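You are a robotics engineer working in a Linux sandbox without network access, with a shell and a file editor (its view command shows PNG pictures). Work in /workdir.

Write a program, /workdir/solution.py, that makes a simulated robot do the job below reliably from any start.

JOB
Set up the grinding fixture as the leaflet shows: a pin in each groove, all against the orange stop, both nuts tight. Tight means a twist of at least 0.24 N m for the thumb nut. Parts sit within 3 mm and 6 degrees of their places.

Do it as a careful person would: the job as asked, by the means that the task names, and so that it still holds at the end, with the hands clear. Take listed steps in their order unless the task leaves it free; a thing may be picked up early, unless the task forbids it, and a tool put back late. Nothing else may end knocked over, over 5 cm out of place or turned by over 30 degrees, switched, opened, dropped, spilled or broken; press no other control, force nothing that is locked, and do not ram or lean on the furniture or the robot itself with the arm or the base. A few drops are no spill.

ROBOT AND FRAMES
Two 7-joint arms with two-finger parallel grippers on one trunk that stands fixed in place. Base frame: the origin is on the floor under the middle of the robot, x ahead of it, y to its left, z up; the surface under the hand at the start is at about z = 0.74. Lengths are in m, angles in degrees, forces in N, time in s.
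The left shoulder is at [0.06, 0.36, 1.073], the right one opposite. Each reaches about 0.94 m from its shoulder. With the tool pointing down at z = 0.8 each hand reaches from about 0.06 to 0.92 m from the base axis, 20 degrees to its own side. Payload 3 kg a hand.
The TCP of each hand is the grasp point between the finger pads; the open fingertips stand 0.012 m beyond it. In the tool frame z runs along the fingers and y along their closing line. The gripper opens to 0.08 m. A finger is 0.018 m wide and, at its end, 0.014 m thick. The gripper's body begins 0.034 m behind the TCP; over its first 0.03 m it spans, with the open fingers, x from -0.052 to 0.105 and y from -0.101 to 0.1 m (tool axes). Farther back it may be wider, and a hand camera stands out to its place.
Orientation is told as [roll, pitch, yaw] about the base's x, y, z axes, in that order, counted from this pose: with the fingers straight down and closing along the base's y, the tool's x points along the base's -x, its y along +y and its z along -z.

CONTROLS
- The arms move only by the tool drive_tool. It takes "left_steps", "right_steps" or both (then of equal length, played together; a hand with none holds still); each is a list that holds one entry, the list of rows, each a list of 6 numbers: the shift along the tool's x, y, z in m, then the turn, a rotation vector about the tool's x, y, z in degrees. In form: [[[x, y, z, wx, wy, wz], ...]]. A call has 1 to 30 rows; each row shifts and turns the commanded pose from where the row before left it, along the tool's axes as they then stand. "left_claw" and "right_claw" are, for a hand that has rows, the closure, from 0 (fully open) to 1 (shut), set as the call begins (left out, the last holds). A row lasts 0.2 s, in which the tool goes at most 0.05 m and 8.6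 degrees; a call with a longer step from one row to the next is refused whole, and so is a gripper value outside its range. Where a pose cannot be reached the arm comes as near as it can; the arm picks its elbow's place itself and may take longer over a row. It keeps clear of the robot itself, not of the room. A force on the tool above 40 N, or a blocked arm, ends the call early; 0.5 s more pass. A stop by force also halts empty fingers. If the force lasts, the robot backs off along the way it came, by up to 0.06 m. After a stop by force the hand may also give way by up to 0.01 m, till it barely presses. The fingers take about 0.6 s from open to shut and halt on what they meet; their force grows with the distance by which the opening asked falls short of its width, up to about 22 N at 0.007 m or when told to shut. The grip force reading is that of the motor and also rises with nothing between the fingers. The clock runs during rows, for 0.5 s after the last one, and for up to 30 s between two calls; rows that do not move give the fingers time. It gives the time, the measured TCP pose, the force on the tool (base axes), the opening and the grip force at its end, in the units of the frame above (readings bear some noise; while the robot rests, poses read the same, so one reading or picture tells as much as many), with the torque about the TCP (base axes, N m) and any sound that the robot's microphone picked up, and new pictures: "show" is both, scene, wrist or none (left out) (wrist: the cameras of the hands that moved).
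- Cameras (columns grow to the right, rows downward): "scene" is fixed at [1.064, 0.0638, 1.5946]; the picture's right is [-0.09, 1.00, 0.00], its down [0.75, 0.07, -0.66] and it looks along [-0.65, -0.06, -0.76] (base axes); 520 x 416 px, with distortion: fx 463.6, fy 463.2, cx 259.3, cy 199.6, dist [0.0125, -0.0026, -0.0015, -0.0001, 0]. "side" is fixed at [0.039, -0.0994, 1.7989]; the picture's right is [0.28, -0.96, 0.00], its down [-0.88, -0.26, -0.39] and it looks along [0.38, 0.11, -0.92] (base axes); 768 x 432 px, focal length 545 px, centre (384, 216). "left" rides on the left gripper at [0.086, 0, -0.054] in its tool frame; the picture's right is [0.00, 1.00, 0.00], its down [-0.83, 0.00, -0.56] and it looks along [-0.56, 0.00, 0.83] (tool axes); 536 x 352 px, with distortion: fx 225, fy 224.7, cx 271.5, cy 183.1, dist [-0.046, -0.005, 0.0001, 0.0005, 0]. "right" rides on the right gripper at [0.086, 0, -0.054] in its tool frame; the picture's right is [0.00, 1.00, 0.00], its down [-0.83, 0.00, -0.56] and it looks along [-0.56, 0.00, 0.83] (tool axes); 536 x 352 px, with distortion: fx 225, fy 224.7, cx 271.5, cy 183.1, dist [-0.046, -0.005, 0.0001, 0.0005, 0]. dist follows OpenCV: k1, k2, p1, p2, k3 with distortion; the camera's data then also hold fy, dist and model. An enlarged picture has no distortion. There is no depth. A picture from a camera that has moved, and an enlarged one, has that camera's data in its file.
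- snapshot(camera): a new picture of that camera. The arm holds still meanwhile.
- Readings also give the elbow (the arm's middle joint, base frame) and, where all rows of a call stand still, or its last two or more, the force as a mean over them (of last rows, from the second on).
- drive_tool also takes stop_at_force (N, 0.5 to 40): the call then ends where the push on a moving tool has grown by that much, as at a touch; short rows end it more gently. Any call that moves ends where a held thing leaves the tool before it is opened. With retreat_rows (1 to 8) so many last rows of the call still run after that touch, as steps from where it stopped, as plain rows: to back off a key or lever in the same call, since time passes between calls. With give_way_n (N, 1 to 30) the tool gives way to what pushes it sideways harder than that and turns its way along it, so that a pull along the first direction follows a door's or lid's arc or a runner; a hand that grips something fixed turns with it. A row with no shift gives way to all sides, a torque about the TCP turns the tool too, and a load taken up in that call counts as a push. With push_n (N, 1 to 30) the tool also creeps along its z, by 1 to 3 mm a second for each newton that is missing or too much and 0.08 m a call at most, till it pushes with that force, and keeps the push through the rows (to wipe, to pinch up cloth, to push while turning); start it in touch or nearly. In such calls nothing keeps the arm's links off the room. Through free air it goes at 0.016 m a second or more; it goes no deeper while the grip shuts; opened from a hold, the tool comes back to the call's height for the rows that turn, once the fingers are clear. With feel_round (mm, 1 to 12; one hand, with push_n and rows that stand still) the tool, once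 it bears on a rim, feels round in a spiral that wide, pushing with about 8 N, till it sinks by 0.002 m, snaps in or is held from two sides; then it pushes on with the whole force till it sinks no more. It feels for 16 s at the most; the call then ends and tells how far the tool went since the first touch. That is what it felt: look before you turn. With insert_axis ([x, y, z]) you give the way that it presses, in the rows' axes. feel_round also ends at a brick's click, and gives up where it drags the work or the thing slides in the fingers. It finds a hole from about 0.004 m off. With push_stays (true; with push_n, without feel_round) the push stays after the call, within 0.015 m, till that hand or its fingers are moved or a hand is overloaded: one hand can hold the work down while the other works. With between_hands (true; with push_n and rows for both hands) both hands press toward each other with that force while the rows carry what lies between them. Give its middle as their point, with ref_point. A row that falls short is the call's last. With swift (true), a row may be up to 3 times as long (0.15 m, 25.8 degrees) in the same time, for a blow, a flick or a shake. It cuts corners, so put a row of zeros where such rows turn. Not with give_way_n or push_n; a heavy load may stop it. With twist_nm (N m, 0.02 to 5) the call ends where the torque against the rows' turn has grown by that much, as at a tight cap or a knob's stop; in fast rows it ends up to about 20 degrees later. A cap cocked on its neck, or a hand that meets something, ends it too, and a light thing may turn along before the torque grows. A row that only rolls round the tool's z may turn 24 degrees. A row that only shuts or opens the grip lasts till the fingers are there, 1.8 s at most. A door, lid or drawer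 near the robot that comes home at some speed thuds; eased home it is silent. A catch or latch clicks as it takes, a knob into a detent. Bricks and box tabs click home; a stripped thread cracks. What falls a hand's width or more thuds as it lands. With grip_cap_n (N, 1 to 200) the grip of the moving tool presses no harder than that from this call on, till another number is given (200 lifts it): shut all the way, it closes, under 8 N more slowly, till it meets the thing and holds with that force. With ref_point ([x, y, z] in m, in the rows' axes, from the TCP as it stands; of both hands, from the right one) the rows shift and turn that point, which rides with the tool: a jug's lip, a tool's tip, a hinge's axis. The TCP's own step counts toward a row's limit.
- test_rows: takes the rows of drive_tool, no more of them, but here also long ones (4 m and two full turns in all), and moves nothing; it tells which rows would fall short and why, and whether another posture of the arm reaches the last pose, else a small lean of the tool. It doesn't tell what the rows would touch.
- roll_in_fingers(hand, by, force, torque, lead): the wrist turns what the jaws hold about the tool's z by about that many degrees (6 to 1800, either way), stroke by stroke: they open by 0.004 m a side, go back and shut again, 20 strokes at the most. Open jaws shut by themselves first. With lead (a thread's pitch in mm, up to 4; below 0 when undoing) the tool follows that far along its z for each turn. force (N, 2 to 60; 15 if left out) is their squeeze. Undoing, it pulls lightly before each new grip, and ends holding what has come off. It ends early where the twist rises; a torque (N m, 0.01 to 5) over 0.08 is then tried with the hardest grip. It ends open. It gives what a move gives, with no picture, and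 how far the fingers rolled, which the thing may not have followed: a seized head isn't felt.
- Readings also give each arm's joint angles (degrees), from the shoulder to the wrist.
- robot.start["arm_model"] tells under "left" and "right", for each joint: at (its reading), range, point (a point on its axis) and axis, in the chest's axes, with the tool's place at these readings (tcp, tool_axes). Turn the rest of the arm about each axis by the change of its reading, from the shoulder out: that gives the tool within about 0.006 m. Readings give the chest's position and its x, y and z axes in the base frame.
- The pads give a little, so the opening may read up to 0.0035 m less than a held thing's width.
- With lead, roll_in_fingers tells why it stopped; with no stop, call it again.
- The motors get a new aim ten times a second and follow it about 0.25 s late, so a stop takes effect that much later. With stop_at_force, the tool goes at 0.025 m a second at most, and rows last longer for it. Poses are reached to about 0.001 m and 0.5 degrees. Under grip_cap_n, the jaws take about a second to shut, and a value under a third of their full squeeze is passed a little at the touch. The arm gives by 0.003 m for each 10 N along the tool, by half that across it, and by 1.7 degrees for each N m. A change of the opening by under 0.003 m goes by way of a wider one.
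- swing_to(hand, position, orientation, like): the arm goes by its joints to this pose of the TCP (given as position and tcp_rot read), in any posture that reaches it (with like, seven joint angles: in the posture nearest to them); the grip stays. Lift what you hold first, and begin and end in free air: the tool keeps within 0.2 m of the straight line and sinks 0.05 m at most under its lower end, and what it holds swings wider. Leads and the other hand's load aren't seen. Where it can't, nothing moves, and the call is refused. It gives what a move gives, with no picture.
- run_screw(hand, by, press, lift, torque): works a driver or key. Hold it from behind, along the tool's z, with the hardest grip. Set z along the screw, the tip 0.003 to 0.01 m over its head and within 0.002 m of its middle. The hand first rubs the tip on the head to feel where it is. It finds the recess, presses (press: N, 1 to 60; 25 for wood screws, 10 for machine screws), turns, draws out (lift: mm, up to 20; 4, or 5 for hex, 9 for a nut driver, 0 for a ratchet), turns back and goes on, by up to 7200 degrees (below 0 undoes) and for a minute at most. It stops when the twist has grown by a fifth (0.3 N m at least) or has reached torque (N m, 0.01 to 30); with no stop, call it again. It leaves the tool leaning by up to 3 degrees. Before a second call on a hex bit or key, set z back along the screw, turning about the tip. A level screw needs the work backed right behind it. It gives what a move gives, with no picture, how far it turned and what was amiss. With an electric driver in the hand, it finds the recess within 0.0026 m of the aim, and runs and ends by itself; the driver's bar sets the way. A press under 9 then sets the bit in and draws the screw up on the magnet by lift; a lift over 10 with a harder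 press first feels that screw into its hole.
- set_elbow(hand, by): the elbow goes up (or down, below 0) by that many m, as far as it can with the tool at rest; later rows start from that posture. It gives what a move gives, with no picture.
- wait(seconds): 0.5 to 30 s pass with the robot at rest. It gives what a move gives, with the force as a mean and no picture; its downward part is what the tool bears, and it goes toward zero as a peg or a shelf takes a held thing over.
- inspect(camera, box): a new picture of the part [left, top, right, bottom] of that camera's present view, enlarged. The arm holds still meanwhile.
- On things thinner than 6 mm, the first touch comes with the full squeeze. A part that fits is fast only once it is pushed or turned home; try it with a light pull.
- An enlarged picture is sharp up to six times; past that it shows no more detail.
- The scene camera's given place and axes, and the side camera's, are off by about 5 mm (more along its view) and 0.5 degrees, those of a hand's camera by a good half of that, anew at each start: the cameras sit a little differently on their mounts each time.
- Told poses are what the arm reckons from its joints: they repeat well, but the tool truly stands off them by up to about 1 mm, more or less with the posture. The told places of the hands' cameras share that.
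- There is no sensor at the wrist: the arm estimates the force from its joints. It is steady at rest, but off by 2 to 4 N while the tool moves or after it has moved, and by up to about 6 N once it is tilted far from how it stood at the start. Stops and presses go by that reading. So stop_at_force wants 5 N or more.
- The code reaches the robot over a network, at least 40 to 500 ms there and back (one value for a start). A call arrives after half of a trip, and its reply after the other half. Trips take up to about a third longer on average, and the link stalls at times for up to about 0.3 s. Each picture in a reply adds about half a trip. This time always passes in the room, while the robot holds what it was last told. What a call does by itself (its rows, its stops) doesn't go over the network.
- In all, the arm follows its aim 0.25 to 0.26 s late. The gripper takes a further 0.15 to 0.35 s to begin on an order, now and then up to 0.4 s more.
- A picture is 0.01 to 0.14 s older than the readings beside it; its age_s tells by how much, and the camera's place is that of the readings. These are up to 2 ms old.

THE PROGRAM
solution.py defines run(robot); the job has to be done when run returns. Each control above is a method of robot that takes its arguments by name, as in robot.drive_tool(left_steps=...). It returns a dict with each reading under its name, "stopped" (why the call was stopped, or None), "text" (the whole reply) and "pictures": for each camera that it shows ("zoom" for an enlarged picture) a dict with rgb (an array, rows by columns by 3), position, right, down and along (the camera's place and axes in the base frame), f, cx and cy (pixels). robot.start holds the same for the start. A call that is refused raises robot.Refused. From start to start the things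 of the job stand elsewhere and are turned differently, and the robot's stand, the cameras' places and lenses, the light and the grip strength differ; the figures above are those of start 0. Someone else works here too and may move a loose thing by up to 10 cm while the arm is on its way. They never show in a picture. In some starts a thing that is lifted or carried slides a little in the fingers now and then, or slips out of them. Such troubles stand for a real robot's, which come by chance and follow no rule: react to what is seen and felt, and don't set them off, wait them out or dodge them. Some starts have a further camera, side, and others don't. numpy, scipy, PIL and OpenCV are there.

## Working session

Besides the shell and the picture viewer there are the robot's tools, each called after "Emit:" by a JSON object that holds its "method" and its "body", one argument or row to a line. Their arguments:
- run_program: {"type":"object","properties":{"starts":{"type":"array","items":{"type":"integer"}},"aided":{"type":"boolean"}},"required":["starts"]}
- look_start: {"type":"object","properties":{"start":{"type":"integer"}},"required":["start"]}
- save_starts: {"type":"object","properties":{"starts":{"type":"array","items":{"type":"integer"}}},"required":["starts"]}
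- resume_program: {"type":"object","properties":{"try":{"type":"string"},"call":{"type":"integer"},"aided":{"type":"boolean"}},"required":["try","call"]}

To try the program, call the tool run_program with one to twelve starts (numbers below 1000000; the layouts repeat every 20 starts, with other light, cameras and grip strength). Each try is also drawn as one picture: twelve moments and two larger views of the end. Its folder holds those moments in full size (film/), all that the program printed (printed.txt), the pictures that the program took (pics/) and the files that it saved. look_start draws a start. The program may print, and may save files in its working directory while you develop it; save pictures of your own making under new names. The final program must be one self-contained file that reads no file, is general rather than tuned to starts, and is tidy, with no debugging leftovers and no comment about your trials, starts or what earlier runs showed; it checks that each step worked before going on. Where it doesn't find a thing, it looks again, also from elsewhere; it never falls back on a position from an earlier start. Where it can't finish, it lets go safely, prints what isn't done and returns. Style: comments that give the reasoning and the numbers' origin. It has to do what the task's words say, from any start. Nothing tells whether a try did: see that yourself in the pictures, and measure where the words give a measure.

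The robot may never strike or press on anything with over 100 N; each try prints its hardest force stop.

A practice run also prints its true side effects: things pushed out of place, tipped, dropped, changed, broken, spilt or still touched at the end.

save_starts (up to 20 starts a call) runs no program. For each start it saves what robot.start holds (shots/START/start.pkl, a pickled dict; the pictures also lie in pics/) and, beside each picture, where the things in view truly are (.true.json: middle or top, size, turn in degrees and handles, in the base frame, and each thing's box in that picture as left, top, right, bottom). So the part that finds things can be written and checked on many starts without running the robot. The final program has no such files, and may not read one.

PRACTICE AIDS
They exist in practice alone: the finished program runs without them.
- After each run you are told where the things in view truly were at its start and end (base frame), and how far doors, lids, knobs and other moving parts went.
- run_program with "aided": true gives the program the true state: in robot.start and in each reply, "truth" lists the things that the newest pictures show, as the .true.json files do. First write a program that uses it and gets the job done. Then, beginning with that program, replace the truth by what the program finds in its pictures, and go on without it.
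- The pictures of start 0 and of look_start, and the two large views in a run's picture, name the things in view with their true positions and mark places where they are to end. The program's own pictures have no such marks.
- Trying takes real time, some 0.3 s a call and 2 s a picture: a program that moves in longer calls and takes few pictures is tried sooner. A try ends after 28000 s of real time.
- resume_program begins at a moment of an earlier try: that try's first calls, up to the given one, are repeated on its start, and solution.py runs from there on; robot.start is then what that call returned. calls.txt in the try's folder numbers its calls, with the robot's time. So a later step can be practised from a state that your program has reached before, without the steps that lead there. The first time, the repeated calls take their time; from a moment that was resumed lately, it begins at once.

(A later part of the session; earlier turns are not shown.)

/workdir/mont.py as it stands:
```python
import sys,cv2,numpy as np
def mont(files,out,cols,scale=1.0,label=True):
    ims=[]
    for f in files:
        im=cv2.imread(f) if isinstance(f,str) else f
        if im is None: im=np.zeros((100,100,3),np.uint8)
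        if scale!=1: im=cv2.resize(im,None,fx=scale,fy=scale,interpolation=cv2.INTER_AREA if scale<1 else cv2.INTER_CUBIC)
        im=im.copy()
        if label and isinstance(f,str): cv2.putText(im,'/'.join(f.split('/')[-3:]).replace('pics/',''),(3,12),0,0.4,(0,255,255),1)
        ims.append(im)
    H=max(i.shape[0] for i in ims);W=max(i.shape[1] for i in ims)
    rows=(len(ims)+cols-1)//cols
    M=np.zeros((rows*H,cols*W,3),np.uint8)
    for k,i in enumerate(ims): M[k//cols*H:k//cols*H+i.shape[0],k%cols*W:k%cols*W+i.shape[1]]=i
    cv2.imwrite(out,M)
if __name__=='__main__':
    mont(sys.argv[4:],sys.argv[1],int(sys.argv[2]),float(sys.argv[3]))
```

Emit:
{"method": "run_program", "body": {
  "starts": [2],
  "aided": true
}}

```text
start 2: the program ran to its end; ended at 4 s after 4 calls; force stops 0; side effects: none; picture: runs/003_start2/film.png
truly, at the start (base frame, m): steel dowel middle [0.794, 0.345, 0.756], turned 91.0 degrees; steel dowel middle [0.721, 0.446, 0.756], turned 159.0 degrees; steel dowel middle [0.683, 0.36, 0.756], turned -40.0 degrees; steel dowel middle [0.54, -0.024, 0.756], turned 148.0 degrees; grooved vee bar middle [0.718, -0.275, 0.751], turned -87.0 degrees; grooved vee bar middle [0.813, -0.222, 0.751], turned -72.0 degrees; orange end stop middle [0.669, -0.343, 0.761], turned -83.0 degrees; pin blank middle [0.686, 0.313, 0.767], turned -95.0 degrees; pin blank middle [0.69, 0.284, 0.767], turned -95.0 degrees; pin blank middle [0.684, 0.256, 0.767], turned -95.0 degrees; pin blank middle [0.679, 0.229, 0.767], turned -95.0 degrees; pin blank middle [0.682, 0.2, 0.767], turned -95.0 degrees; pin blank middle [0.677, 0.173, 0.767], turned -95.0 degrees; brass clamp bar middle [0.52, -0.297, 0.748], turned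 -64.0 degrees; spacer collar middle [0.545, 0.151, 0.748], turned 164.0 degrees; spacer collar middle [0.682, -0.133, 0.748], turned -32.0 degrees
truly, at the end (base frame, m): steel dowel middle [0.794, 0.345, 0.756], turned 91.0 degrees; steel dowel middle [0.721, 0.446, 0.756], turned 159.0 degrees; steel dowel middle [0.683, 0.36, 0.756], turned -40.0 degrees; steel dowel middle [0.54, -0.024, 0.756], turned 148.0 degrees; grooved vee bar middle [0.718, -0.275, 0.751], turned -87.0 degrees; grooved vee bar middle [0.813, -0.222, 0.751], turned -72.0 degrees; orange end stop middle [0.669, -0.343, 0.761], turned -83.0 degrees; pin blank middle [0.686, 0.313, 0.767], turned -95.0 degrees; pin blank middle [0.69, 0.284, 0.767], turned -95.0 degrees; pin blank middle [0.684, 0.256, 0.767], turned -95.0 degrees; pin blank middle [0.679, 0.229, 0.767], turned -95.0 degrees; pin blank middle [0.682, 0.2, 0.767], turned -95.0 degrees; pin blank middle [0.677, 0.173, 0.767], turned -95.0 degrees; brass clamp bar middle [0.52, -0.297, 0.748], turned -64.0 degrees; spacer collar middle [0.545, 0.151, 0.748], turned 164.0 degrees; spacer collar middle [0.682, -0.133, 0.748], turned -32.0 degrees
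e': [0.006, 0.15, 0.006], 'yaw': -95.0, 'tilt': 0, 'foot_top_z': [0.764, 0.77]}, {'name': 'pin blank', 'centre': [0.679, 0.229, 0.767], 'size': [0.006, 0.15, 0.006], 'yaw': -95.0, 'tilt': 0, 'foot_top_z': [0.764, 0.77]}, {'name': 'pin blank', 'centre': [0.682, 0.2, 0.767], 'size': [0.006, 0.15, 0.006], 'yaw': -95.0, 'tilt': 0, 'foot_top_z': [0.764, 0.77]}, {'name': 'pin blank', 'centre': [0.677, 0.173, 0.767], 'size': [0.006, 0.15, 0.006], 'yaw': -95.0, 'tilt': 0, 'foot_top_z': [0.764, 0.77]}, {'name': 'brass clamp bar', 'centre': [0.52, -0.297, 0.748], 'size': [0.18, 0.022, 0.016], 'yaw': -64.0, 'tilt': 0, 'foot_top_z': [0.74, 0.756]}, {'name': 'spacer collar', 'centre': [0.545, 0.151, 0.748], 'size': [0.022, 0.022, 0.016], 'yaw': 164.0, 'tilt': 0, 'foot_top_z': [0.74, 0.756]}, {'name': 'spacer collar', 'centre': [0.682, -0.133, 0.748], 'size': [0.022, 0.022, 0.016], 'yaw': -32.0, 'tilt': 0, 'foot_top_z': [0.74, 0.756]}]
time_s: 2.5
left_position: [0.4522, 0.2965, 1.0196]
left_tcp_rot: [0.0, -0.1, 0.0]
left_contact_force: [1.0, -0.8, -0.3]
left_moment: [0.09, -0.03, -0.02]
left_grip_width: 0.08
left_finger_force: 0.1
left_joint angles: [4.4, -22.6, 4.8, 150.3, 2.3, 52.2, 7.3]
left_elbow: [0.0139, 0.357, 1.3959]
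right_position: [0.4838, 0.0079, 1.0341]
right_tcp_rot: [-0.1, 0.0, 0.0]
right_contact_force: [0.0, 0.1, 0.5]
right_moment: [0.05, -0.25, -0.08]
right_grip_width: 0.08
right_finger_force: 0.1
right_joint angles: [26.0, 4.6, 15.3, 118.6, -1.5, 57.1, 42.1]
right_elbow: [0.1451, -0.2952, 1.382]
right joints allow a turn about the tool's z of: [70.0, -250.0]
chest position: [0.0, -0.0001, 1.073]
chest axes: [[1.0, 0.0, 0.0], [0.0, 1.0, 0.0001], [0.0, -0.0001, 1.0]]
1.42 times; it has an f, cx and cy of its own
{'position': array([0.3967, 0.0093, 1.0879]), 'right': array([2.e-04, 1.e+00, 3.e-04]), 'down': array([ 8.271e-01, -2.000e-04,  5.621e-01]), 'along': array([ 5.621e-01,  1.000e-04, -8.271e-01]), 'f': 319.1, 'cx': 270.9, 'cy': 92.8, 'age_s': 0.053} (351, 536, 3)
{'position': array([0.4775, 0.6897, 1.5111]), 'right': array([-0.9222, -0.3868,  0.    ]), 'down': array([-0.2789,  0.6649, -0.6929]), 'along': array([ 0.268, -0.639, -0.721]), 'f': 780.4, 'cx': 457.9, 'cy': 271.1, 'age_s': 0.098} (417, 520, 3)
{'position': array([0.3036, 0.2422, 2.1102]), 'right': array([-0.4562, -0.8899,  0.    ]), 'down': array([-0.8444,  0.4328, -0.3157]), 'along': array([ 0.2809, -0.144 , -0.9489]), 'f': 1899.1, 'cx': 332.8, 'cy': 691.2, 'age_s': 0.103} (432, 768, 3)
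```

```bash
cd /workdir; ls -R runs/003_start2; cat runs/003_start2/calls.txt; head -c 1500 runs/003_start2/printed.txt;  python3 mont.py view/a.png 2 1.3 runs/003_start2/pics/00[1-4]*.png
```

```text
runs/003_start2:
calls.txt
film
film.png
pics
printed.txt
solution.py

runs/003_start2/film:
00_0s.png
01_0s.png
02_0s.png
03_0s.png
04_0s.png
05_0s.png
06_4s.png
07_4s.png
08_4s.png
09_4s.png
10_4s.png
11_4s.png

runs/003_start2/pics:
000_left.json
000_left.png
000_right.json
000_right.png
000_scene.json
000_scene.png
000_side.json
000_side.png
001_right.json
001_right.png
002_zoom.json
002_zoom.png
003_zoom.json
003_zoom.png
004_zoom.json
004_zoom.png
1 2.5 s drive_tool
2 3.0 s inspect
3 3.4 s inspect
4 3.9 s inspect
dict_keys(['stopped', 'text', 'time_s', 'left_position', 'left_tcp_rot', 'left_contact_force', 'left_moment', 'left_grip_width', 'left_finger_force', 'left_joint angles', 'left_elbow', 'right_position', 'right_tcp_rot', 'right_contact_force', 'right_moment', 'right_grip_width', 'right_finger_force', 'right_joint angles', 'right_elbow', 'chest position', 'chest axes', 'truth', 'pictures', 'arm_model'])
[{'name': 'steel dowel', 'centre': [0.794, 0.345, 0.756], 'size': [0.01, 0.01, 0.032], 'yaw': 91.0, 'tilt': 0, 'foot_top_z': [0.74, 0.772]}, {'name': 'steel dowel', 'centre': [0.721, 0.446, 0.756], 'size': [0.01, 0.01, 0.032], 'yaw': 159.0, 'tilt': 0, 'foot_top_z': [0.74, 0.772]}, {'name': 'steel dowel', 'centre': [0.683, 0.36, 0.756], 'size': [0.01, 0.01, 0.032], 'yaw': -40.0, 'tilt': 0, 'foot_top_z': [0.74, 0.772]}, {'name': 'steel dowel', 'centre': [0.54, -0.024, 0.756], 'size': [0.01, 0.01, 0.032], 'yaw': 148.0, 'tilt': 0, 'foot_top_z': [0.74, 0.772]}, {'name': 'grooved vee bar', 'centre': [0.718, -0.275, 0.751], 'size': [0.176, 0.02, 0.022], 'yaw': -87.0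, 'tilt': 0, 'foot_top_z': [0.74, 0.762]}, {'name': 'grooved vee bar', 'centre': [0.813, -0.222, 0.751], 'size': [0.176, 0.02, 0.022], 'yaw': -72.0, 'tilt': 0, 'foot_top_z': [0.74, 0.762]}, {'name': 'orange end stop', 'centre': [0.669, -0.343, 0.761], 'size': [0.13, 0.014, 0.042], 'yaw': -83.0, 'tilt': 0, 'foot_top_z': [0.74, 0.782]}, {'name': 'pin blank', 'centre': [0.686, 0.313, 0.767], 'size': [0.006, 0.15, 0.006], 'yaw':
```

View /workdir/view/a.png

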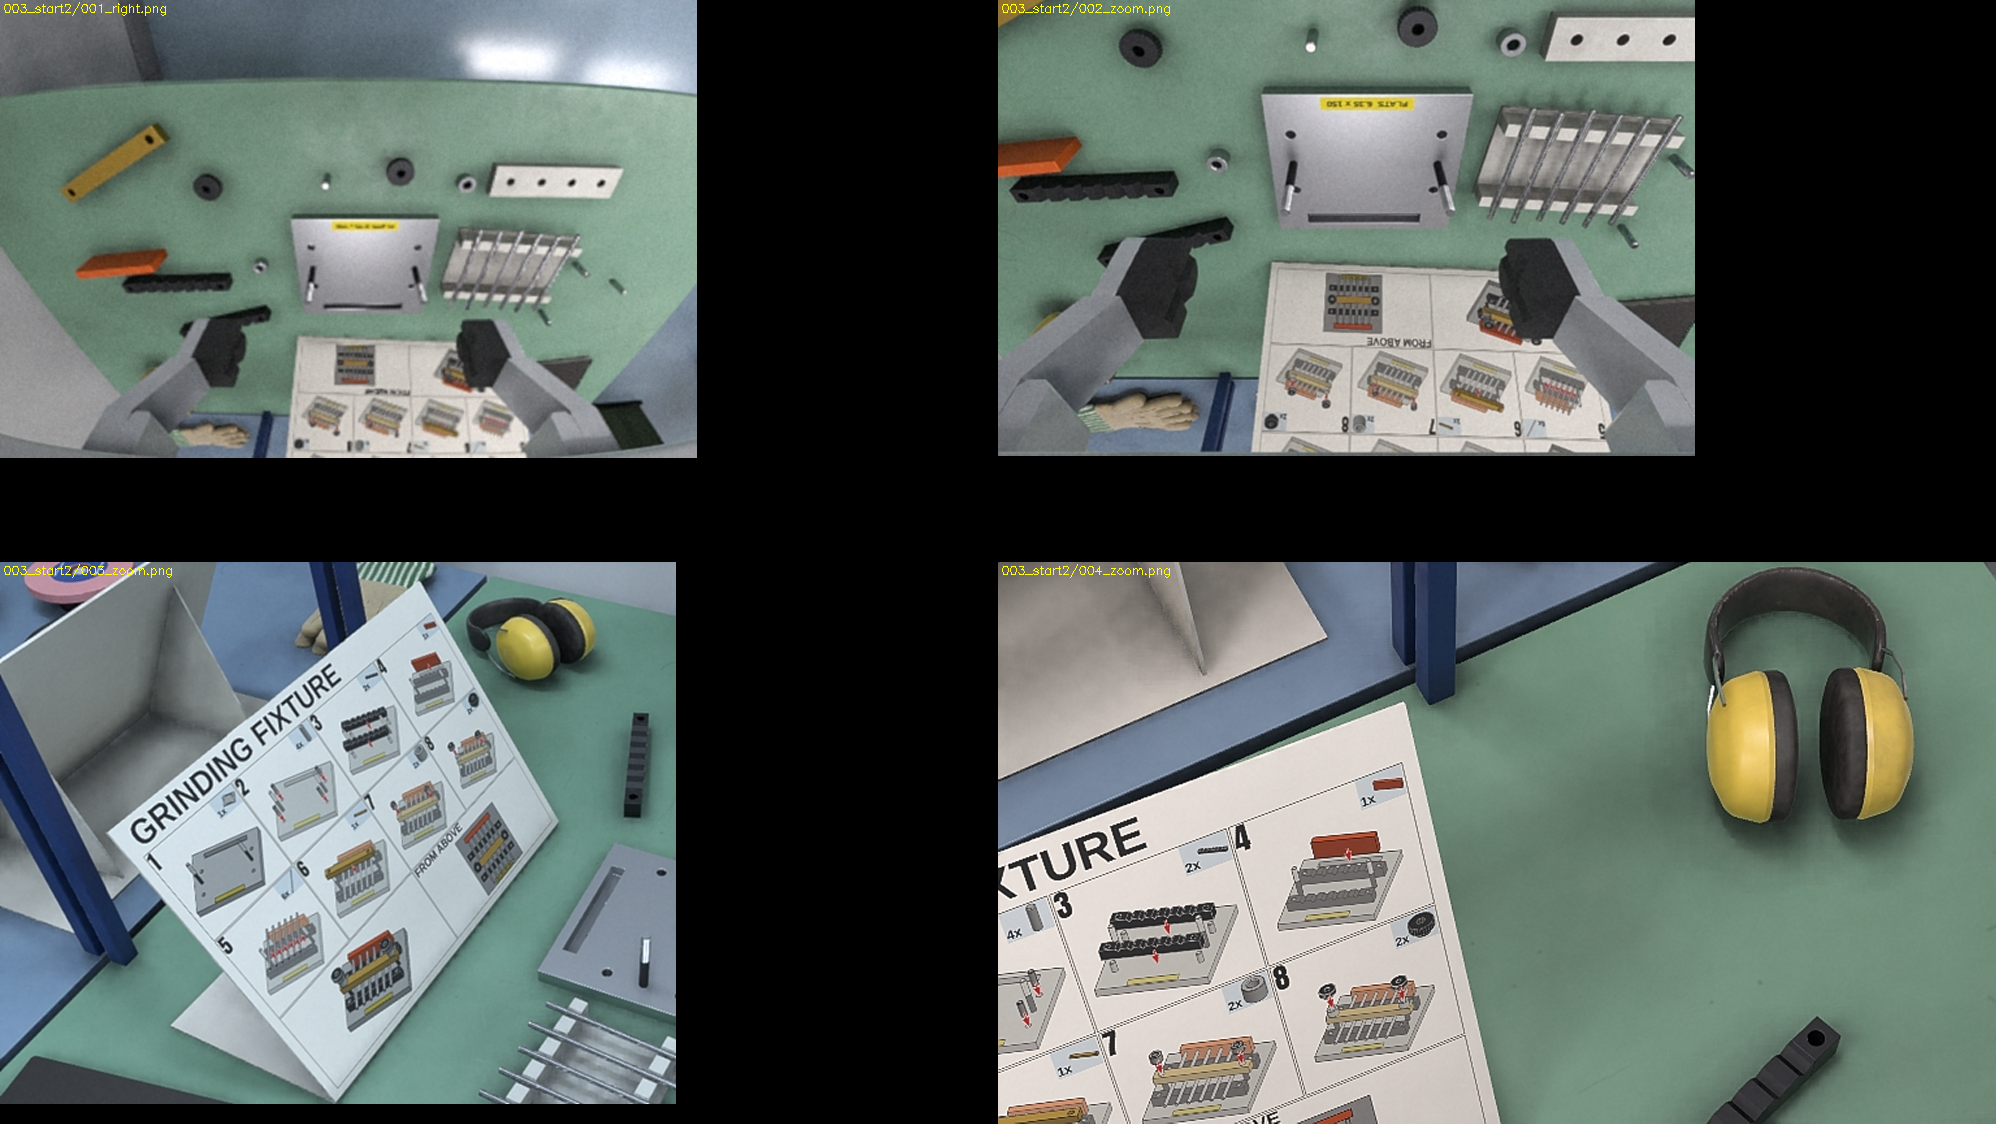

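View /workdir/runs/003_start2/film.png

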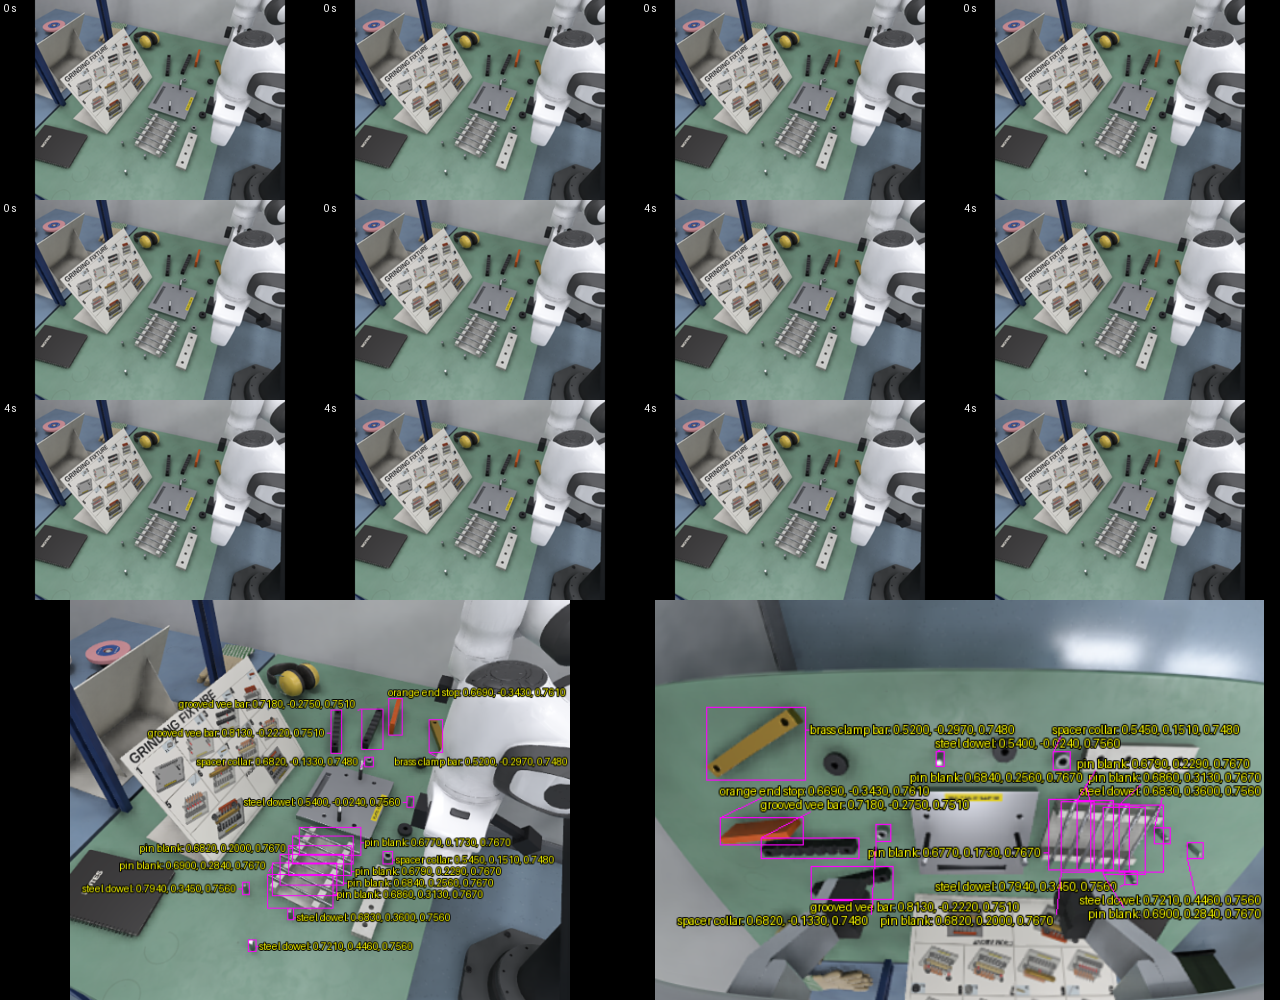

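View /workdir/shots/2/pics/000_side.png

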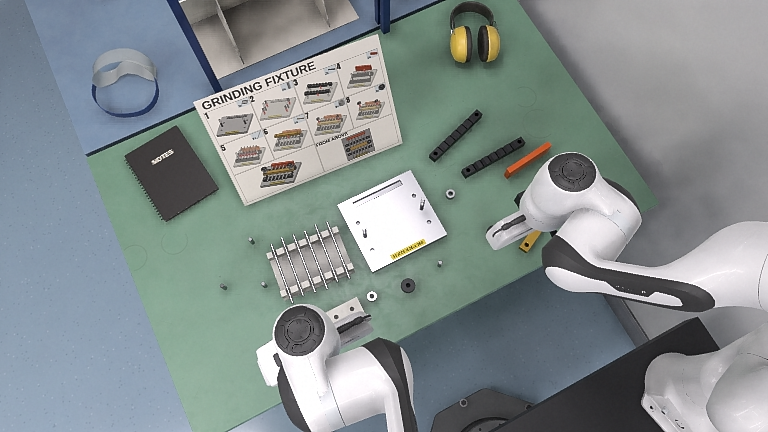

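```bash
cd /workdir; python3 - <<'E'
import pickle,json,numpy as np
for s in range(20):
    T={}
    for c in ['scene','side','left','right']:
        for t in json.load(open(f'shots/{s}/pics/000_{c}.true.json'))['things']:
            T[(t['name'],tuple(t['centre']))]=t
    print(s,len(T),end=': ')
    for (n,c),t in sorted(T.items()):
        if n=='pin blank': continue
        print(n.split()[-1][:3]+n[0],'%.2f,%.2f'%c[:2],int(t['yaw']) if 'bar' in n or 'stop' in n else '',end='; ')
    P=np.array([c for (n,c) in T if n=='pin blank']); print('pins',len(P),P.mean(0).round(3),[t['yaw'] for (n,c),t in T.items() if n=='pin blank'][0])
E
```

```text
0 16: barb 0.63,-0.23 -51; barg 0.32,-0.19 81; barg 0.50,-0.35 -63; stoo 0.42,-0.17 -133; cols 0.34,-0.06 ; cols 0.52,-0.18 ; dows 0.31,0.12 ; dows 0.41,0.09 ; dows 0.61,0.42 ; dows 0.63,0.17 ; pins 6 [0.523 0.284 0.767] -108.0
1 16: barb 0.77,-0.27 17; barg 0.64,-0.21 -80; barg 0.79,-0.10 -89; stoo 0.52,-0.13 -17; cols 0.48,0.10 ; cols 0.72,-0.16 ; dows 0.44,0.09 ; dows 0.47,0.42 ; dows 0.51,0.04 ; dows 0.81,0.27 ; pins 6 [0.616 0.263 0.767] -91.0
2 16: barb 0.52,-0.30 -64; barg 0.72,-0.28 -87; barg 0.81,-0.22 -72; stoo 0.67,-0.34 -83; cols 0.55,0.15 ; cols 0.68,-0.13 ; dows 0.54,-0.02 ; dows 0.68,0.36 ; dows 0.72,0.45 ; dows 0.79,0.34 ; pins 6 [0.683 0.243 0.767] -95.0
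3 16: barb 0.57,-0.34 -108; barg 0.45,-0.34 76; barg 0.79,-0.32 4; stoo 0.65,-0.26 91; cols 0.39,-0.20 ; cols 0.69,-0.18 ; dows 0.42,0.10 ; dows 0.47,0.04 ; dows 0.47,0.11 ; dows 0.59,0.42 ; pins 6 [0.585 0.22  0.767] -97.0
4 16: barb 0.60,-0.23 -89; barg 0.65,-0.24 -84; barg 0.71,-0.23 91; stoo 0.48,-0.21 -23; cols 0.75,-0.12 ; cols 0.78,0.09 ; dows 0.51,0.16 ; dows 0.61,-0.11 ; dows 0.68,0.42 ; dows 0.72,0.18 ; pins 6 [0.616 0.286 0.767] -104.0
5 16: barb 0.49,-0.32 -88; barg 0.64,-0.26 -75; barg 0.73,-0.38 -85; stoo 0.53,-0.29 -94; cols 0.46,-0.17 ; cols 0.70,-0.17 ; dows 0.42,0.05 ; dows 0.51,-0.01 ; dows 0.53,-0.17 ; dows 0.60,0.12 ; pins 6 [0.66  0.253 0.767] -114.0
6 16: barb 0.60,-0.18 -3; barg 0.71,-0.33 -102; barg 0.83,-0.41 51; stoo 0.63,-0.33 -115; cols 0.52,-0.25 ; cols 0.52,-0.10 ; dows 0.52,0.18 ; dows 0.64,0.22 ; dows 0.68,0.30 ; dows 0.71,0.13 ; pins 6 [0.811 0.198 0.767] -76.0
7 16: barb 0.70,-0.25 -93; barg 0.77,-0.28 95; barg 0.89,-0.37 -57; stoo 0.58,-0.35 -159; cols 0.56,-0.15 ; cols 0.83,-0.26 ; dows 0.61,0.07 ; dows 0.65,0.39 ; dows 0.65,0.11 ; dows 0.75,0.11 ; pins 6 [0.766 0.246 0.767] -90.0
8 16: barb 0.61,-0.32 -92; barg 0.66,-0.33 93; barg 0.83,-0.41 -105; stoo 0.44,-0.33 111; cols 0.51,-0.27 ; cols 0.55,-0.39 ; dows 0.46,0.01 ; dows 0.55,0.12 ; dows 0.77,-0.11 ; dows 0.79,0.18 ; pins 6 [0.651 0.142 0.767] -84.0
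9 16: barb 0.78,0.01 85; barg 0.61,-0.23 -98; barg 0.73,-0.34 -35; stoo 0.54,-0.17 -112; cols 0.49,-0.04 ; cols 0.50,-0.27 ; dows 0.49,0.09 ; dows 0.55,0.34 ; dows 0.56,0.19 ; dows 0.76,0.27 ; pins 6 [0.658 0.284 0.767] -90.0
10 16: barb 0.56,-0.23 -89; barg 0.65,-0.32 -87; barg 0.73,-0.26 -94; stoo 0.45,-0.23 -149; cols 0.42,0.15 ; cols 0.62,-0.13 ; dows 0.40,0.38 ; dows 0.47,0.16 ; dows 0.52,0.40 ; dows 0.69,0.30 ; pins 6 [0.573 0.243 0.767] -92.0
11 16: barb 0.70,-0.36 -80; barg 0.77,-0.34 -85; barg 0.83,-0.38 98; stoo 0.61,-0.33 98; cols 0.51,-0.29 ; cols 0.59,-0.45 ; dows 0.53,0.04 ; dows 0.58,-0.04 ; dows 0.66,0.21 ; dows 0.69,0.35 ; pins 6 [0.801 0.163 0.767] -83.0
12 16: barb 0.57,-0.34 -89; barg 0.61,-0.33 -92; barg 0.74,-0.38 -35; stoo 0.46,-0.41 73; cols 0.38,-0.14 ; cols 0.53,-0.22 ; dows 0.44,0.01 ; dows 0.48,0.07 ; dows 0.52,0.18 ; dows 0.54,0.24 ; pins 6 [0.649 0.192 0.767] -85.0
13 16: barb 0.57,-0.27 92; barg 0.74,-0.17 89; barg 0.78,-0.31 -6; stoo 0.47,-0.25 -59; cols 0.39,-0.24 ; cols 0.39,-0.32 ; dows 0.37,0.16 ; dows 0.47,0.07 ; dows 0.70,0.26 ; dows 0.71,0.00 ; pins 6 [0.568 0.245 0.767] -87.0
14 16: barb 0.59,-0.43 86; barg 0.65,-0.35 -90; barg 0.72,-0.37 -101; stoo 0.47,-0.41 -90; cols 0.47,-0.27 ; cols 0.59,-0.24 ; dows 0.42,0.28 ; dows 0.48,0.28 ; dows 0.49,0.17 ; dows 0.50,-0.23 ; pins 6 [0.672 0.166 0.767] -89.0
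15 16: barb 0.45,-0.21 -88; barg 0.60,-0.21 -83; barg 0.74,-0.31 81; stoo 0.73,-0.02 113; cols 0.38,-0.17 ; cols 0.56,-0.33 ; dows 0.38,0.32 ; dows 0.40,0.14 ; dows 0.44,0.43 ; dows 0.49,0.15 ; pins 6 [0.604 0.288 0.767] -121.0
16 16: barb 0.70,-0.34 -85; barg 0.63,-0.45 -84; barg 0.86,-0.35 1; stoo 0.55,-0.34 -87; cols 0.48,-0.20 ; cols 0.55,0.01 ; dows 0.48,-0.04 ; dows 0.54,0.05 ; dows 0.55,-0.22 ; dows 0.71,0.07 ; pins 6 [0.712 0.203 0.767] -94.0
17 16: barb 0.46,-0.28 -102; barg 0.65,-0.42 -83; barg 0.68,-0.13 -81; stoo 0.44,-0.16 -6; cols 0.34,-0.22 ; cols 0.58,-0.23 ; dows 0.32,0.21 ; dows 0.38,-0.00 ; dows 0.39,0.03 ; dows 0.66,0.36 ; pins 6 [0.558 0.212 0.767] -69.0
18 16: barb 0.65,-0.14 87; barg 0.72,-0.14 -74; barg 0.83,-0.21 -93; stoo 0.60,-0.14 -90; cols 0.50,-0.21 ; cols 0.55,-0.02 ; dows 0.47,0.16 ; dows 0.47,0.12 ; dows 0.51,0.15 ; dows 0.68,0.21 ; pins 6 [0.689 0.369 0.767] -75.0
19 16: barb 0.58,-0.20 -85; barg 0.51,-0.07 88; barg 0.70,-0.27 106; stoo 0.52,-0.31 99; cols 0.58,-0.08 ; cols 0.72,-0.10 ; dows 0.44,0.31 ; dows 0.48,0.04 ; dows 0.49,0.46 ; dows 0.49,0.20 ; pins 6 [0.635 0.302 0.767] -74.0
```

```bash
cd /workdir; cat > solution.py <<'E'
import numpy as np, cv2
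def run(robot):
    for b in [[195,80,323,152],[290,50,418,122],[215,120,343,192],[300,100,428,172],[330,165,458,275],[255,215,383,305],[420,105,568,190],[345,250,473,322]]:
        r=robot.inspect(camera='side',box=b)
        print(r['text'])
E
```

```text
(no output)
```

Emit:
{"method": "run_program", "body": {
  "starts": [2]
}}

```text
start 2: the program ran to its end; ended at 4 s after 8 calls; force stops 0; side effects: none; picture: runs/004_start2/film.png
truly, at the start (base frame, m): steel dowel middle [0.794, 0.345, 0.756], turned 91.0 degrees; steel dowel middle [0.721, 0.446, 0.756], turned 159.0 degrees; steel dowel middle [0.683, 0.36, 0.756], turned -40.0 degrees; steel dowel middle [0.54, -0.024, 0.756], turned 148.0 degrees; grooved vee bar middle [0.718, -0.275, 0.751], turned -87.0 degrees; grooved vee bar middle [0.813, -0.222, 0.751], turned -72.0 degrees; orange end stop middle [0.669, -0.343, 0.761], turned -83.0 degrees; pin blank middle [0.686, 0.313, 0.767], turned -95.0 degrees; pin blank middle [0.69, 0.284, 0.767], turned -95.0 degrees; pin blank middle [0.684, 0.256, 0.767], turned -95.0 degrees; pin blank middle [0.679, 0.229, 0.767], turned -95.0 degrees; pin blank middle [0.682, 0.2, 0.767], turned -95.0 degrees; pin blank middle [0.677, 0.173, 0.767], turned -95.0 degrees; brass clamp bar middle [0.52, -0.297, 0.748], turned -64.0 degrees; spacer collar middle [0.545, 0.151, 0.748], turned 164.0 degrees; spacer collar middle [0.682, -0.133, 0.748], turned -32.0 degrees
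truly, at the end (base frame, m): steel dowel middle [0.794, 0.345, 0.756], turned 91.0 degrees; steel dowel middle [0.721, 0.446, 0.756], turned 159.0 degrees; steel dowel middle [0.683, 0.36, 0.756], turned -40.0 degrees; steel dowel middle [0.54, -0.024, 0.756], turned 148.0 degrees; grooved vee bar middle [0.718, -0.275, 0.751], turned -87.0 degrees; grooved vee bar middle [0.813, -0.222, 0.751], turned -72.0 degrees; orange end stop middle [0.669, -0.343, 0.761], turned -83.0 degrees; pin blank middle [0.686, 0.313, 0.767], turned -95.0 degrees; pin blank middle [0.69, 0.284, 0.767], turned -95.0 degrees; pin blank middle [0.684, 0.256, 0.767], turned -95.0 degrees; pin blank middle [0.679, 0.229, 0.767], turned -95.0 degrees; pin blank middle [0.682, 0.2, 0.767], turned -95.0 degrees; pin blank middle [0.677, 0.173, 0.767], turned -95.0 degrees; brass clamp bar middle [0.52, -0.297, 0.748], turned -64.0 degrees; spacer collar middle [0.545, 0.151, 0.748], turned 164.0 degrees; spacer collar middle [0.682, -0.133, 0.748], turned -32.0 degrees
6.00 times; it has an f, cx and cy of its own
6.00 times; it has an f, cx and cy of its own
6.00 times; it has an f, cx and cy of its own
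6.00 times; it has an f, cx and cy of its own
3.93 times; it has an f, cx and cy of its own
4.80 times; it has an f, cx and cy of its own
5.08 times; it has an f, cx and cy of its own
6.00 times; it has an f, cx and cy of its own
```

```bash
cd /workdir; d=$(ls -d runs/*|tail -1); python3 mont.py view/a.png 2 1.25 $d/pics/00[1-4]*.png; python3 mont.py view/b.png 2 1.25 $d/pics/00[5-8]*.png
```

```text
(no output)
```

View /workdir/view/a.png

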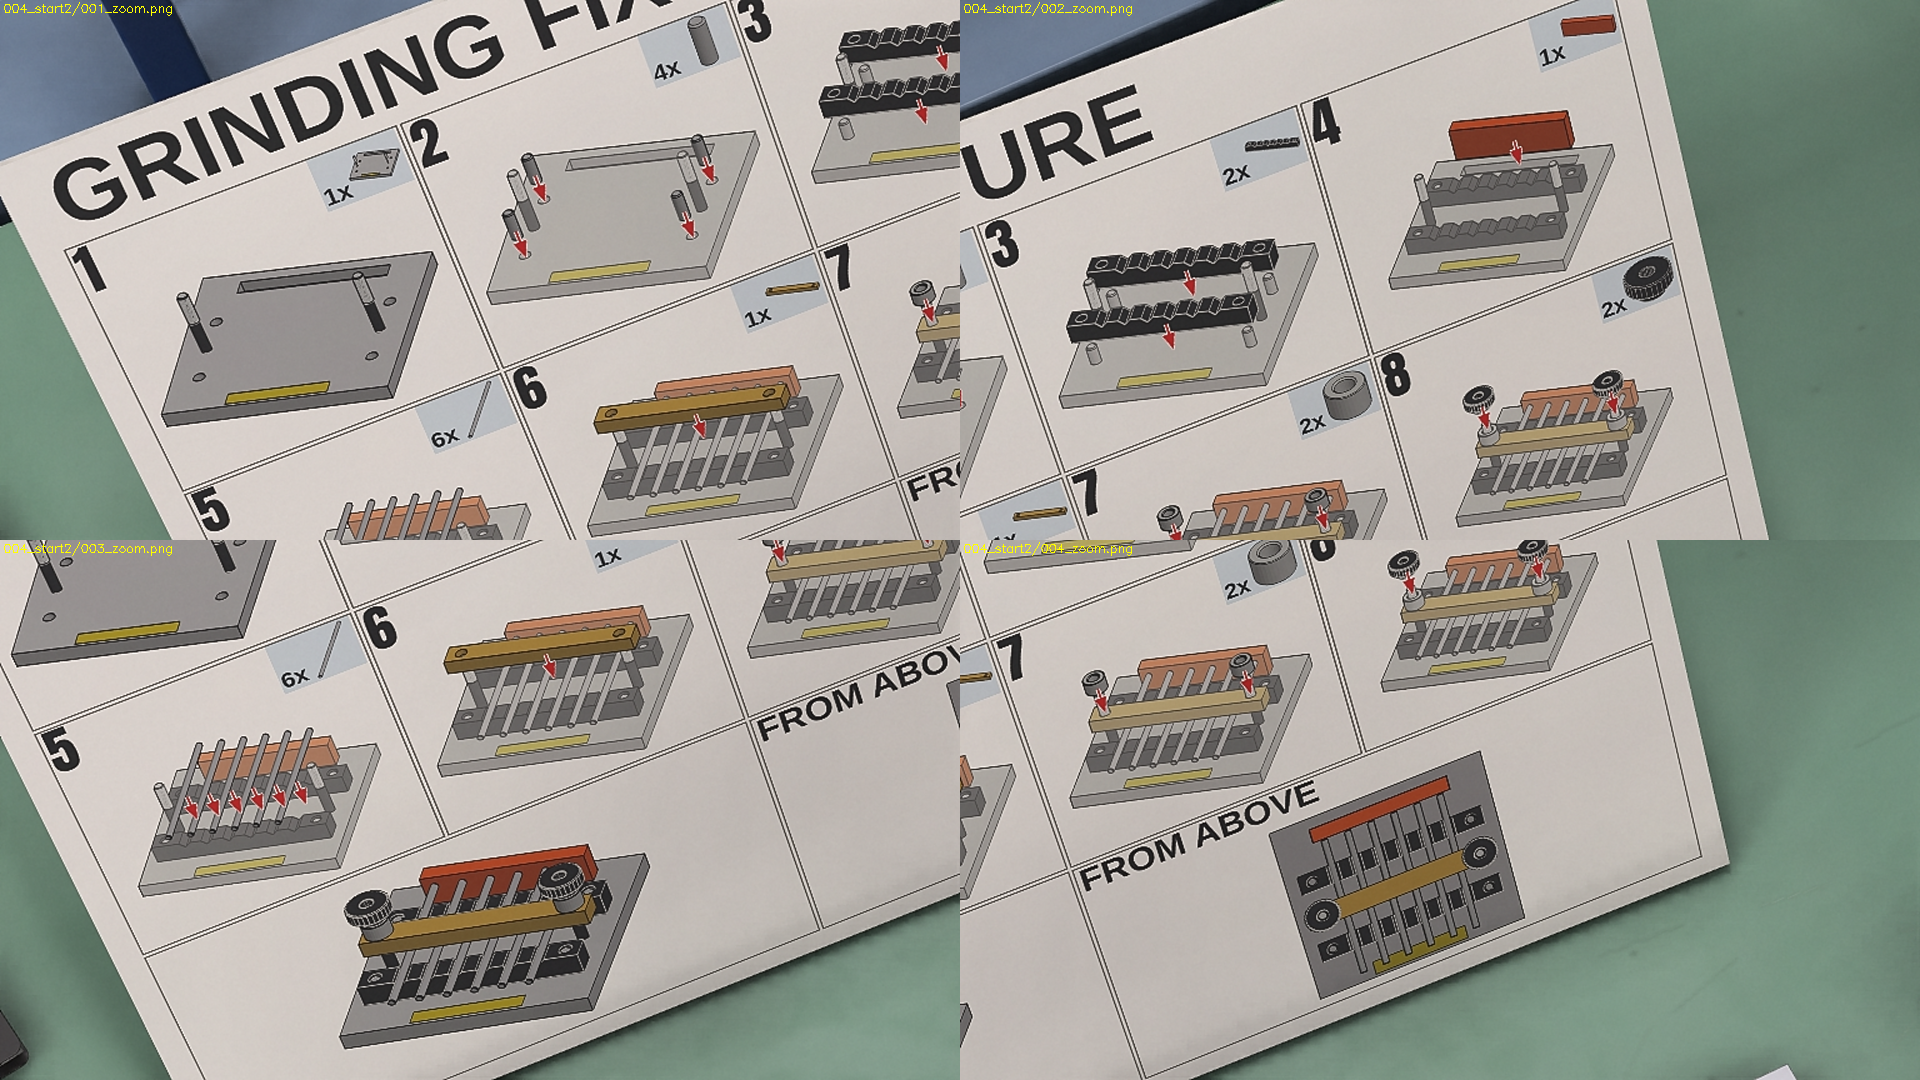

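View /workdir/view/b.png

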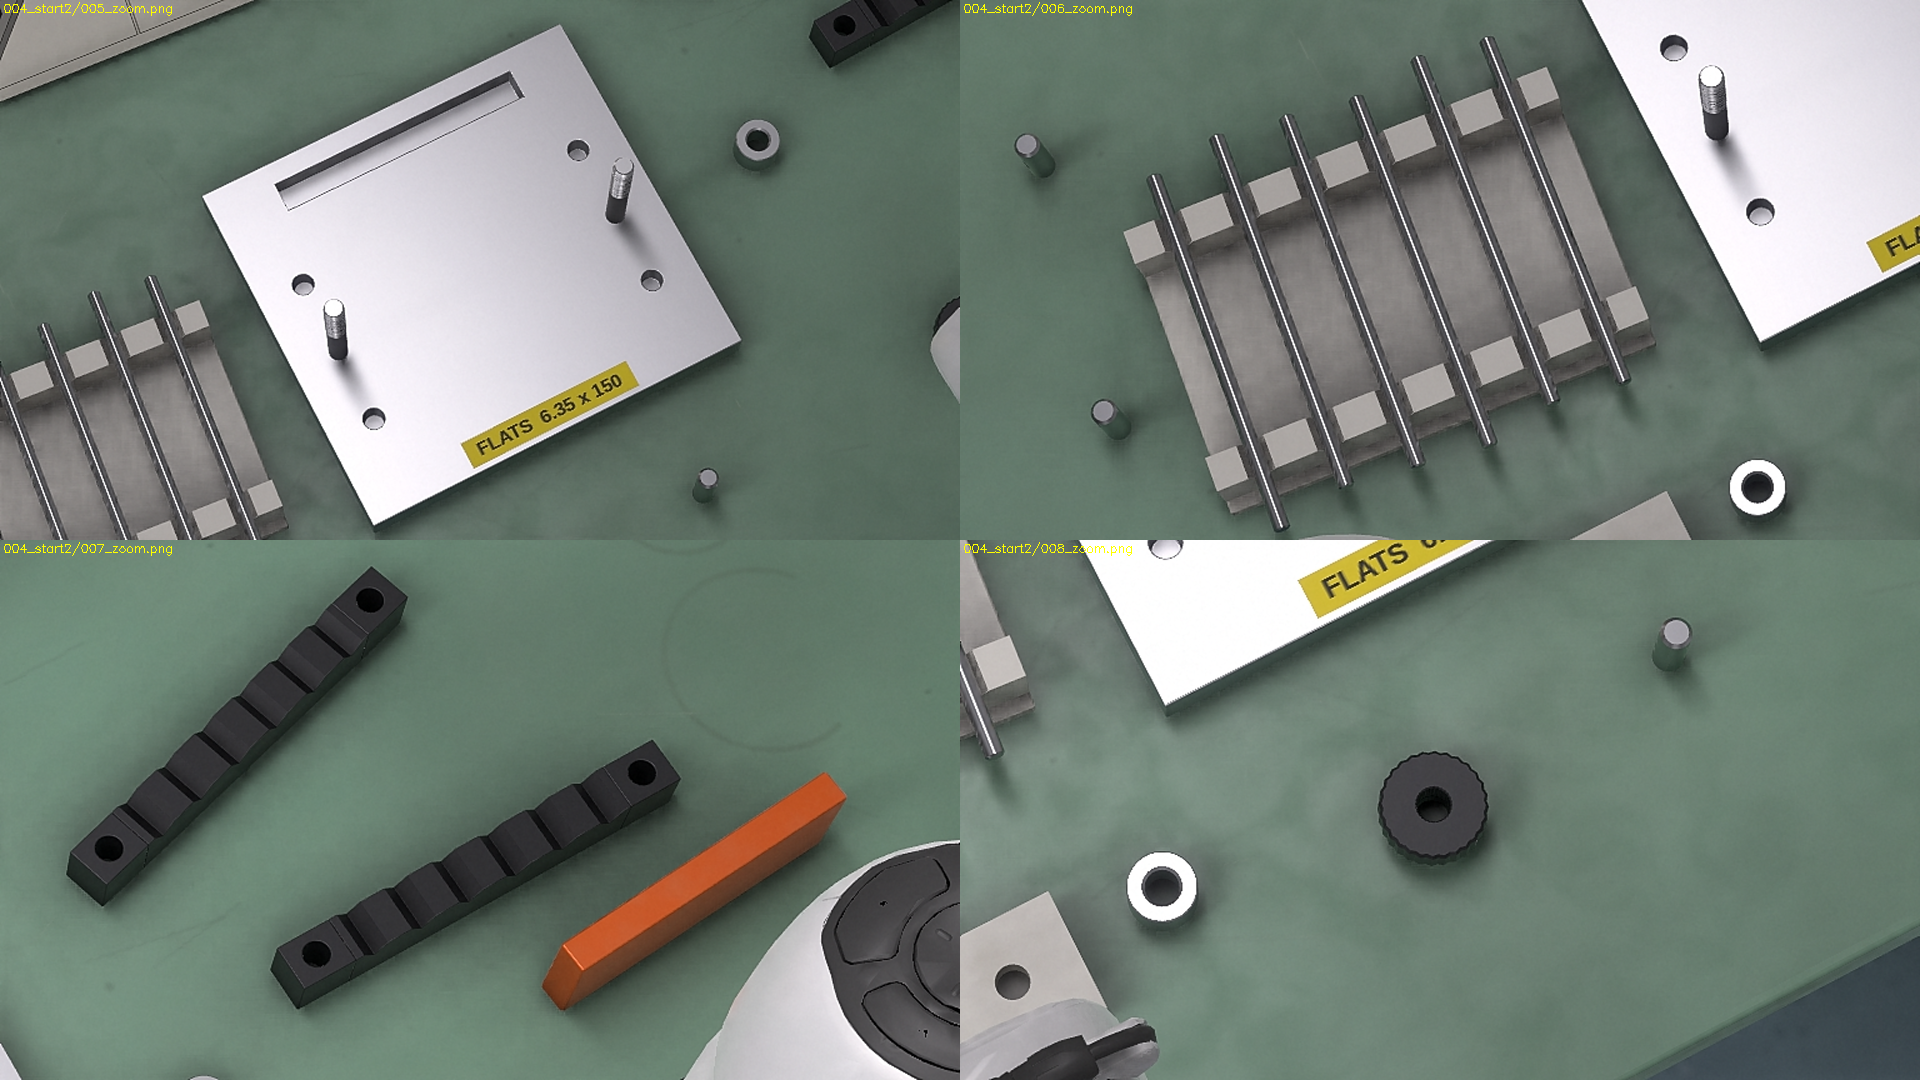

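```bash
cd /workdir; cat > lib0.py <<'E'
import numpy as np, cv2, pickle, time
from scipy.spatial.transform import Rotation as Rot
R0=np.diag([-1.,1,-1])
def rot_of(rpy): return Rot.from_euler('xyz',rpy,degrees=True).as_matrix()@R0
def tool(yaw,pitch=0): return Rot.from_euler('yz',[pitch,yaw],degrees=True).as_matrix()@R0
def project(pic,P,raw=False):
    d=np.asarray(P,float)-pic['position']
    z=d@pic['along']; x=d@pic['right']/z; y=d@pic['down']/z
    if 'dist' in pic:
        k1,k2,p1,p2,k3=pic['dist']; r2=x*x+y*y; g=1+k1*r2+k2*r2*r2
        x,y=x*g+2*p1*x*y+p2*(r2+2*x*x),y*g+p1*(r2+2*y*y)+2*p2*x*y
    return np.stack([pic['f']*x+pic['cx'],pic.get('fy',pic['f'])*y+pic['cy']],-1)
def toplane(pic,uv,z):
    uv=np.asarray(uv,float).reshape(-1,2)
    K=np.array([[pic['f'],0,pic['cx']],[0,pic.get('fy',pic['f']),pic['cy']],[0,0,1]])
    n=cv2.undistortPointsIter(uv[:,None],K,np.array(pic.get('dist',np.zeros(5)),float),None,None,(3,30,1e-9))[:,0]
    d=n[:,:1]*pic['right']+n[:,1:]*pic['down']+pic['along']
    return pic['position']+d*((z-pic['position'][2])/d[:,2])[:,None]
def ortho(pic,c,half,res,z,yaw=0):
    n=int(2*half/res); g=(np.arange(n)-(n-1)/2)*res
    a,b=np.meshgrid(-g,-g,indexing='ij'); cs,sn=np.cos(np.radians(yaw)),np.sin(np.radians(yaw))
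    P=np.stack([c[0]+a*cs-b*sn,c[1]+a*sn+b*cs,np.full_like(a,z)],-1)
    uv=project(pic,P).astype(np.float32)
    return cv2.remap(pic['rgb'],uv[...,0],uv[...,1],cv2.INTER_CUBIC)
class Arm:
    def __init__(s,robot,side):
        s.robot=robot; s.side=side; s.r=robot.start; s.log=[]; s.base=robot.start['pictures'].get(side)
    @property
    def p(s): return np.array(s.r[s.side+'_position'])
    @property
    def R(s): return rot_of(s.r[s.side+'_tcp_rot'])
    def rows(s,p,R,step=0.045,turn=8,p0=None,R_0=None):
        p0=s.p if p0 is None else p0; R_0=s.R if R_0 is None else R_0
        w=Rot.from_matrix(R_0.T@R).as_rotvec()
        n=max(1,int(np.ceil(max(np.linalg.norm(p-p0)/step,np.degrees(np.linalg.norm(w))/turn))))
        out=[]
        for i in range(n):
            Ri=R_0@Rot.from_rotvec(w*i/n).as_matrix()
            out.append([*map(float,Ri.T@(p-p0)/n),*map(float,np.degrees(w)/n)])
        return out
    def drive(s,rows,claw=None,**k):
        if claw is not None: k[s.side+'_claw']=claw
        s.r=s.robot.drive_tool(**{s.side+'_steps':[rows]},**k); return s.r
    def go(s,p,R,step=0.045,claw=None,**k):
        p=np.array(p,float); rows=s.rows(p,R,step)
        for i in range(0,len(rows),30): s.drive(rows[i:i+30],claw,**k)
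        print(s.side,'go',p.round(4),'err mm',((s.p-p)*1e3).round(1),'deg',Rot.from_matrix(s.R@R.T).as_rotvec(degrees=True).round(2),'F',s.r[s.side+'_contact_force'],'w',s.r[s.side+'_grip_width'],s.r['stopped'],'t',s.r['time_s'])
    def snap(s,tag=''):
        r=s.robot.snapshot(camera=s.side); pic=r['pictures'][s.side]; s.base=pic
        pic.update(tag=tag,p=s.p,R=s.R,q=s.r[s.side+'_joint angles'],side=s.side); s.log.append(pic); return pic
    def zoom(s,pts,tag='',margin=4):
        cam=dict(s.robot.start['pictures'][s.side]) if s.base is None else dict(s.base)
        a=np.radians(34.2); R=s.R
        cam.update(position=s.p+R@[0.087,0,-0.054],right=R[:,1],down=R@[-np.cos(a),0,-np.sin(a)],along=R@[-np.sin(a),0,np.cos(a)])
        uv=project(cam,pts); lo=uv.min(0)-margin; hi=uv.max(0)+margin
        box=[int(max(0,lo[0])),int(max(0,lo[1])),int(min(536,hi[0])),int(min(352,hi[1]))]
        return s.box(box,tag)
    def box(s,box,tag=''):
        r=s.robot.inspect(camera=s.side,box=box); pic=r['pictures']['zoom']
        pic.update(tag=tag,p=s.p,R=s.R,q=s.r[s.side+'_joint angles'],side=s.side,box=box); s.log.append(pic); return pic
def cube(c,h,hz=None):
    hz=h if hz is None else hz
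    return np.array([[c[0]+a*h,c[1]+b*h,c[2]+d*hz] for a in(-1,1) for b in(-1,1) for d in(-1,1)])
E
python3 - <<'E'
import pickle,numpy as np,cv2
from lib0 import *
from mont import mont
ims=[]
for s in range(20):
    d=pickle.load(open(f'shots/{s}/start.pkl','rb'))
    if s<6:
      for side in('left','right'):
        pic=d['pictures'][side]; R=rot_of(d[side+'_tcp_rot'])
        print(s,side,(R.T@(pic['position']-d[side+'_position'])).round(4),(R.T@pic['along']).round(4),(R.T@pic['right']).round(4))
    o=ortho(d['pictures']['side'],(0.65,0),0.55,0.0025,0.75)[...,::-1].copy()
    for sy in(-.36,.36):
        cv2.circle(o,(int(220-sy/0.0025),int(220+(0.65-0.06)/0.0025)),int(0.8/0.0025),(0,0,255),1)
    cv2.putText(o,str(s),(5,20),0,0.7,(0,255,255),2)
    ims.append(o[30:400])
mont(ims,'view/a.png',4)
E
```

```text
0 left [ 0.087   0.0002 -0.054 ] [-5.627e-01 -2.000e-04  8.265e-01] [-0.002   1.     -0.0012]
0 right [ 0.0872  0.0005 -0.0538] [-5.625e-01 -5.000e-04  8.268e-01] [-1.9e-03  1.0e+00 -8.0e-04]
1 left [ 0.0856  0.0004 -0.0541] [-0.5614 -0.0011  0.8276] [-1.4e-03  1.0e+00  3.0e-04]
1 right [ 0.0852  0.0007 -0.0533] [-5.610e-01 -5.000e-04  8.279e-01] [-0.001  1.     0.   ]
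2 left [ 0.0874  0.0003 -0.0536] [-5.614e-01 -1.000e-04  8.276e-01] [-3.e-04  1.e+00 -1.e-04]
2 right [ 0.0868  0.0014 -0.0535] [-5.617e-01  2.000e-04  8.273e-01] [-1.e-04  1.e+00 -4.e-04]
3 left [ 0.0869 -0.0001 -0.0545] [-0.5622  0.0013  0.827 ] [ 1.1e-03  1.0e+00 -8.0e-04]
3 right [ 0.0871 -0.0001 -0.0538] [-5.627e-01  8.000e-04  8.267e-01] [ 4.e-04  1.e+00 -7.e-04]
4 left [ 0.0859  0.0004 -0.054 ] [-0.5622  0.      0.8269] [0.0021 1.     0.0014]
4 right [ 0.0855  0.0008 -0.0533] [-0.5624 -0.0009  0.8268] [4.0e-04 1.0e+00 1.2e-03]
5 left [ 0.0854 -0.0002 -0.054 ] [-5.628e-01  3.000e-04  8.266e-01] [6.e-04 1.e+00 0.e+00]
5 right [ 0.0846 -0.0006 -0.0535] [-5.635e-01 -4.000e-04  8.261e-01] [-6.e-04  1.e+00  1.e-04]
```

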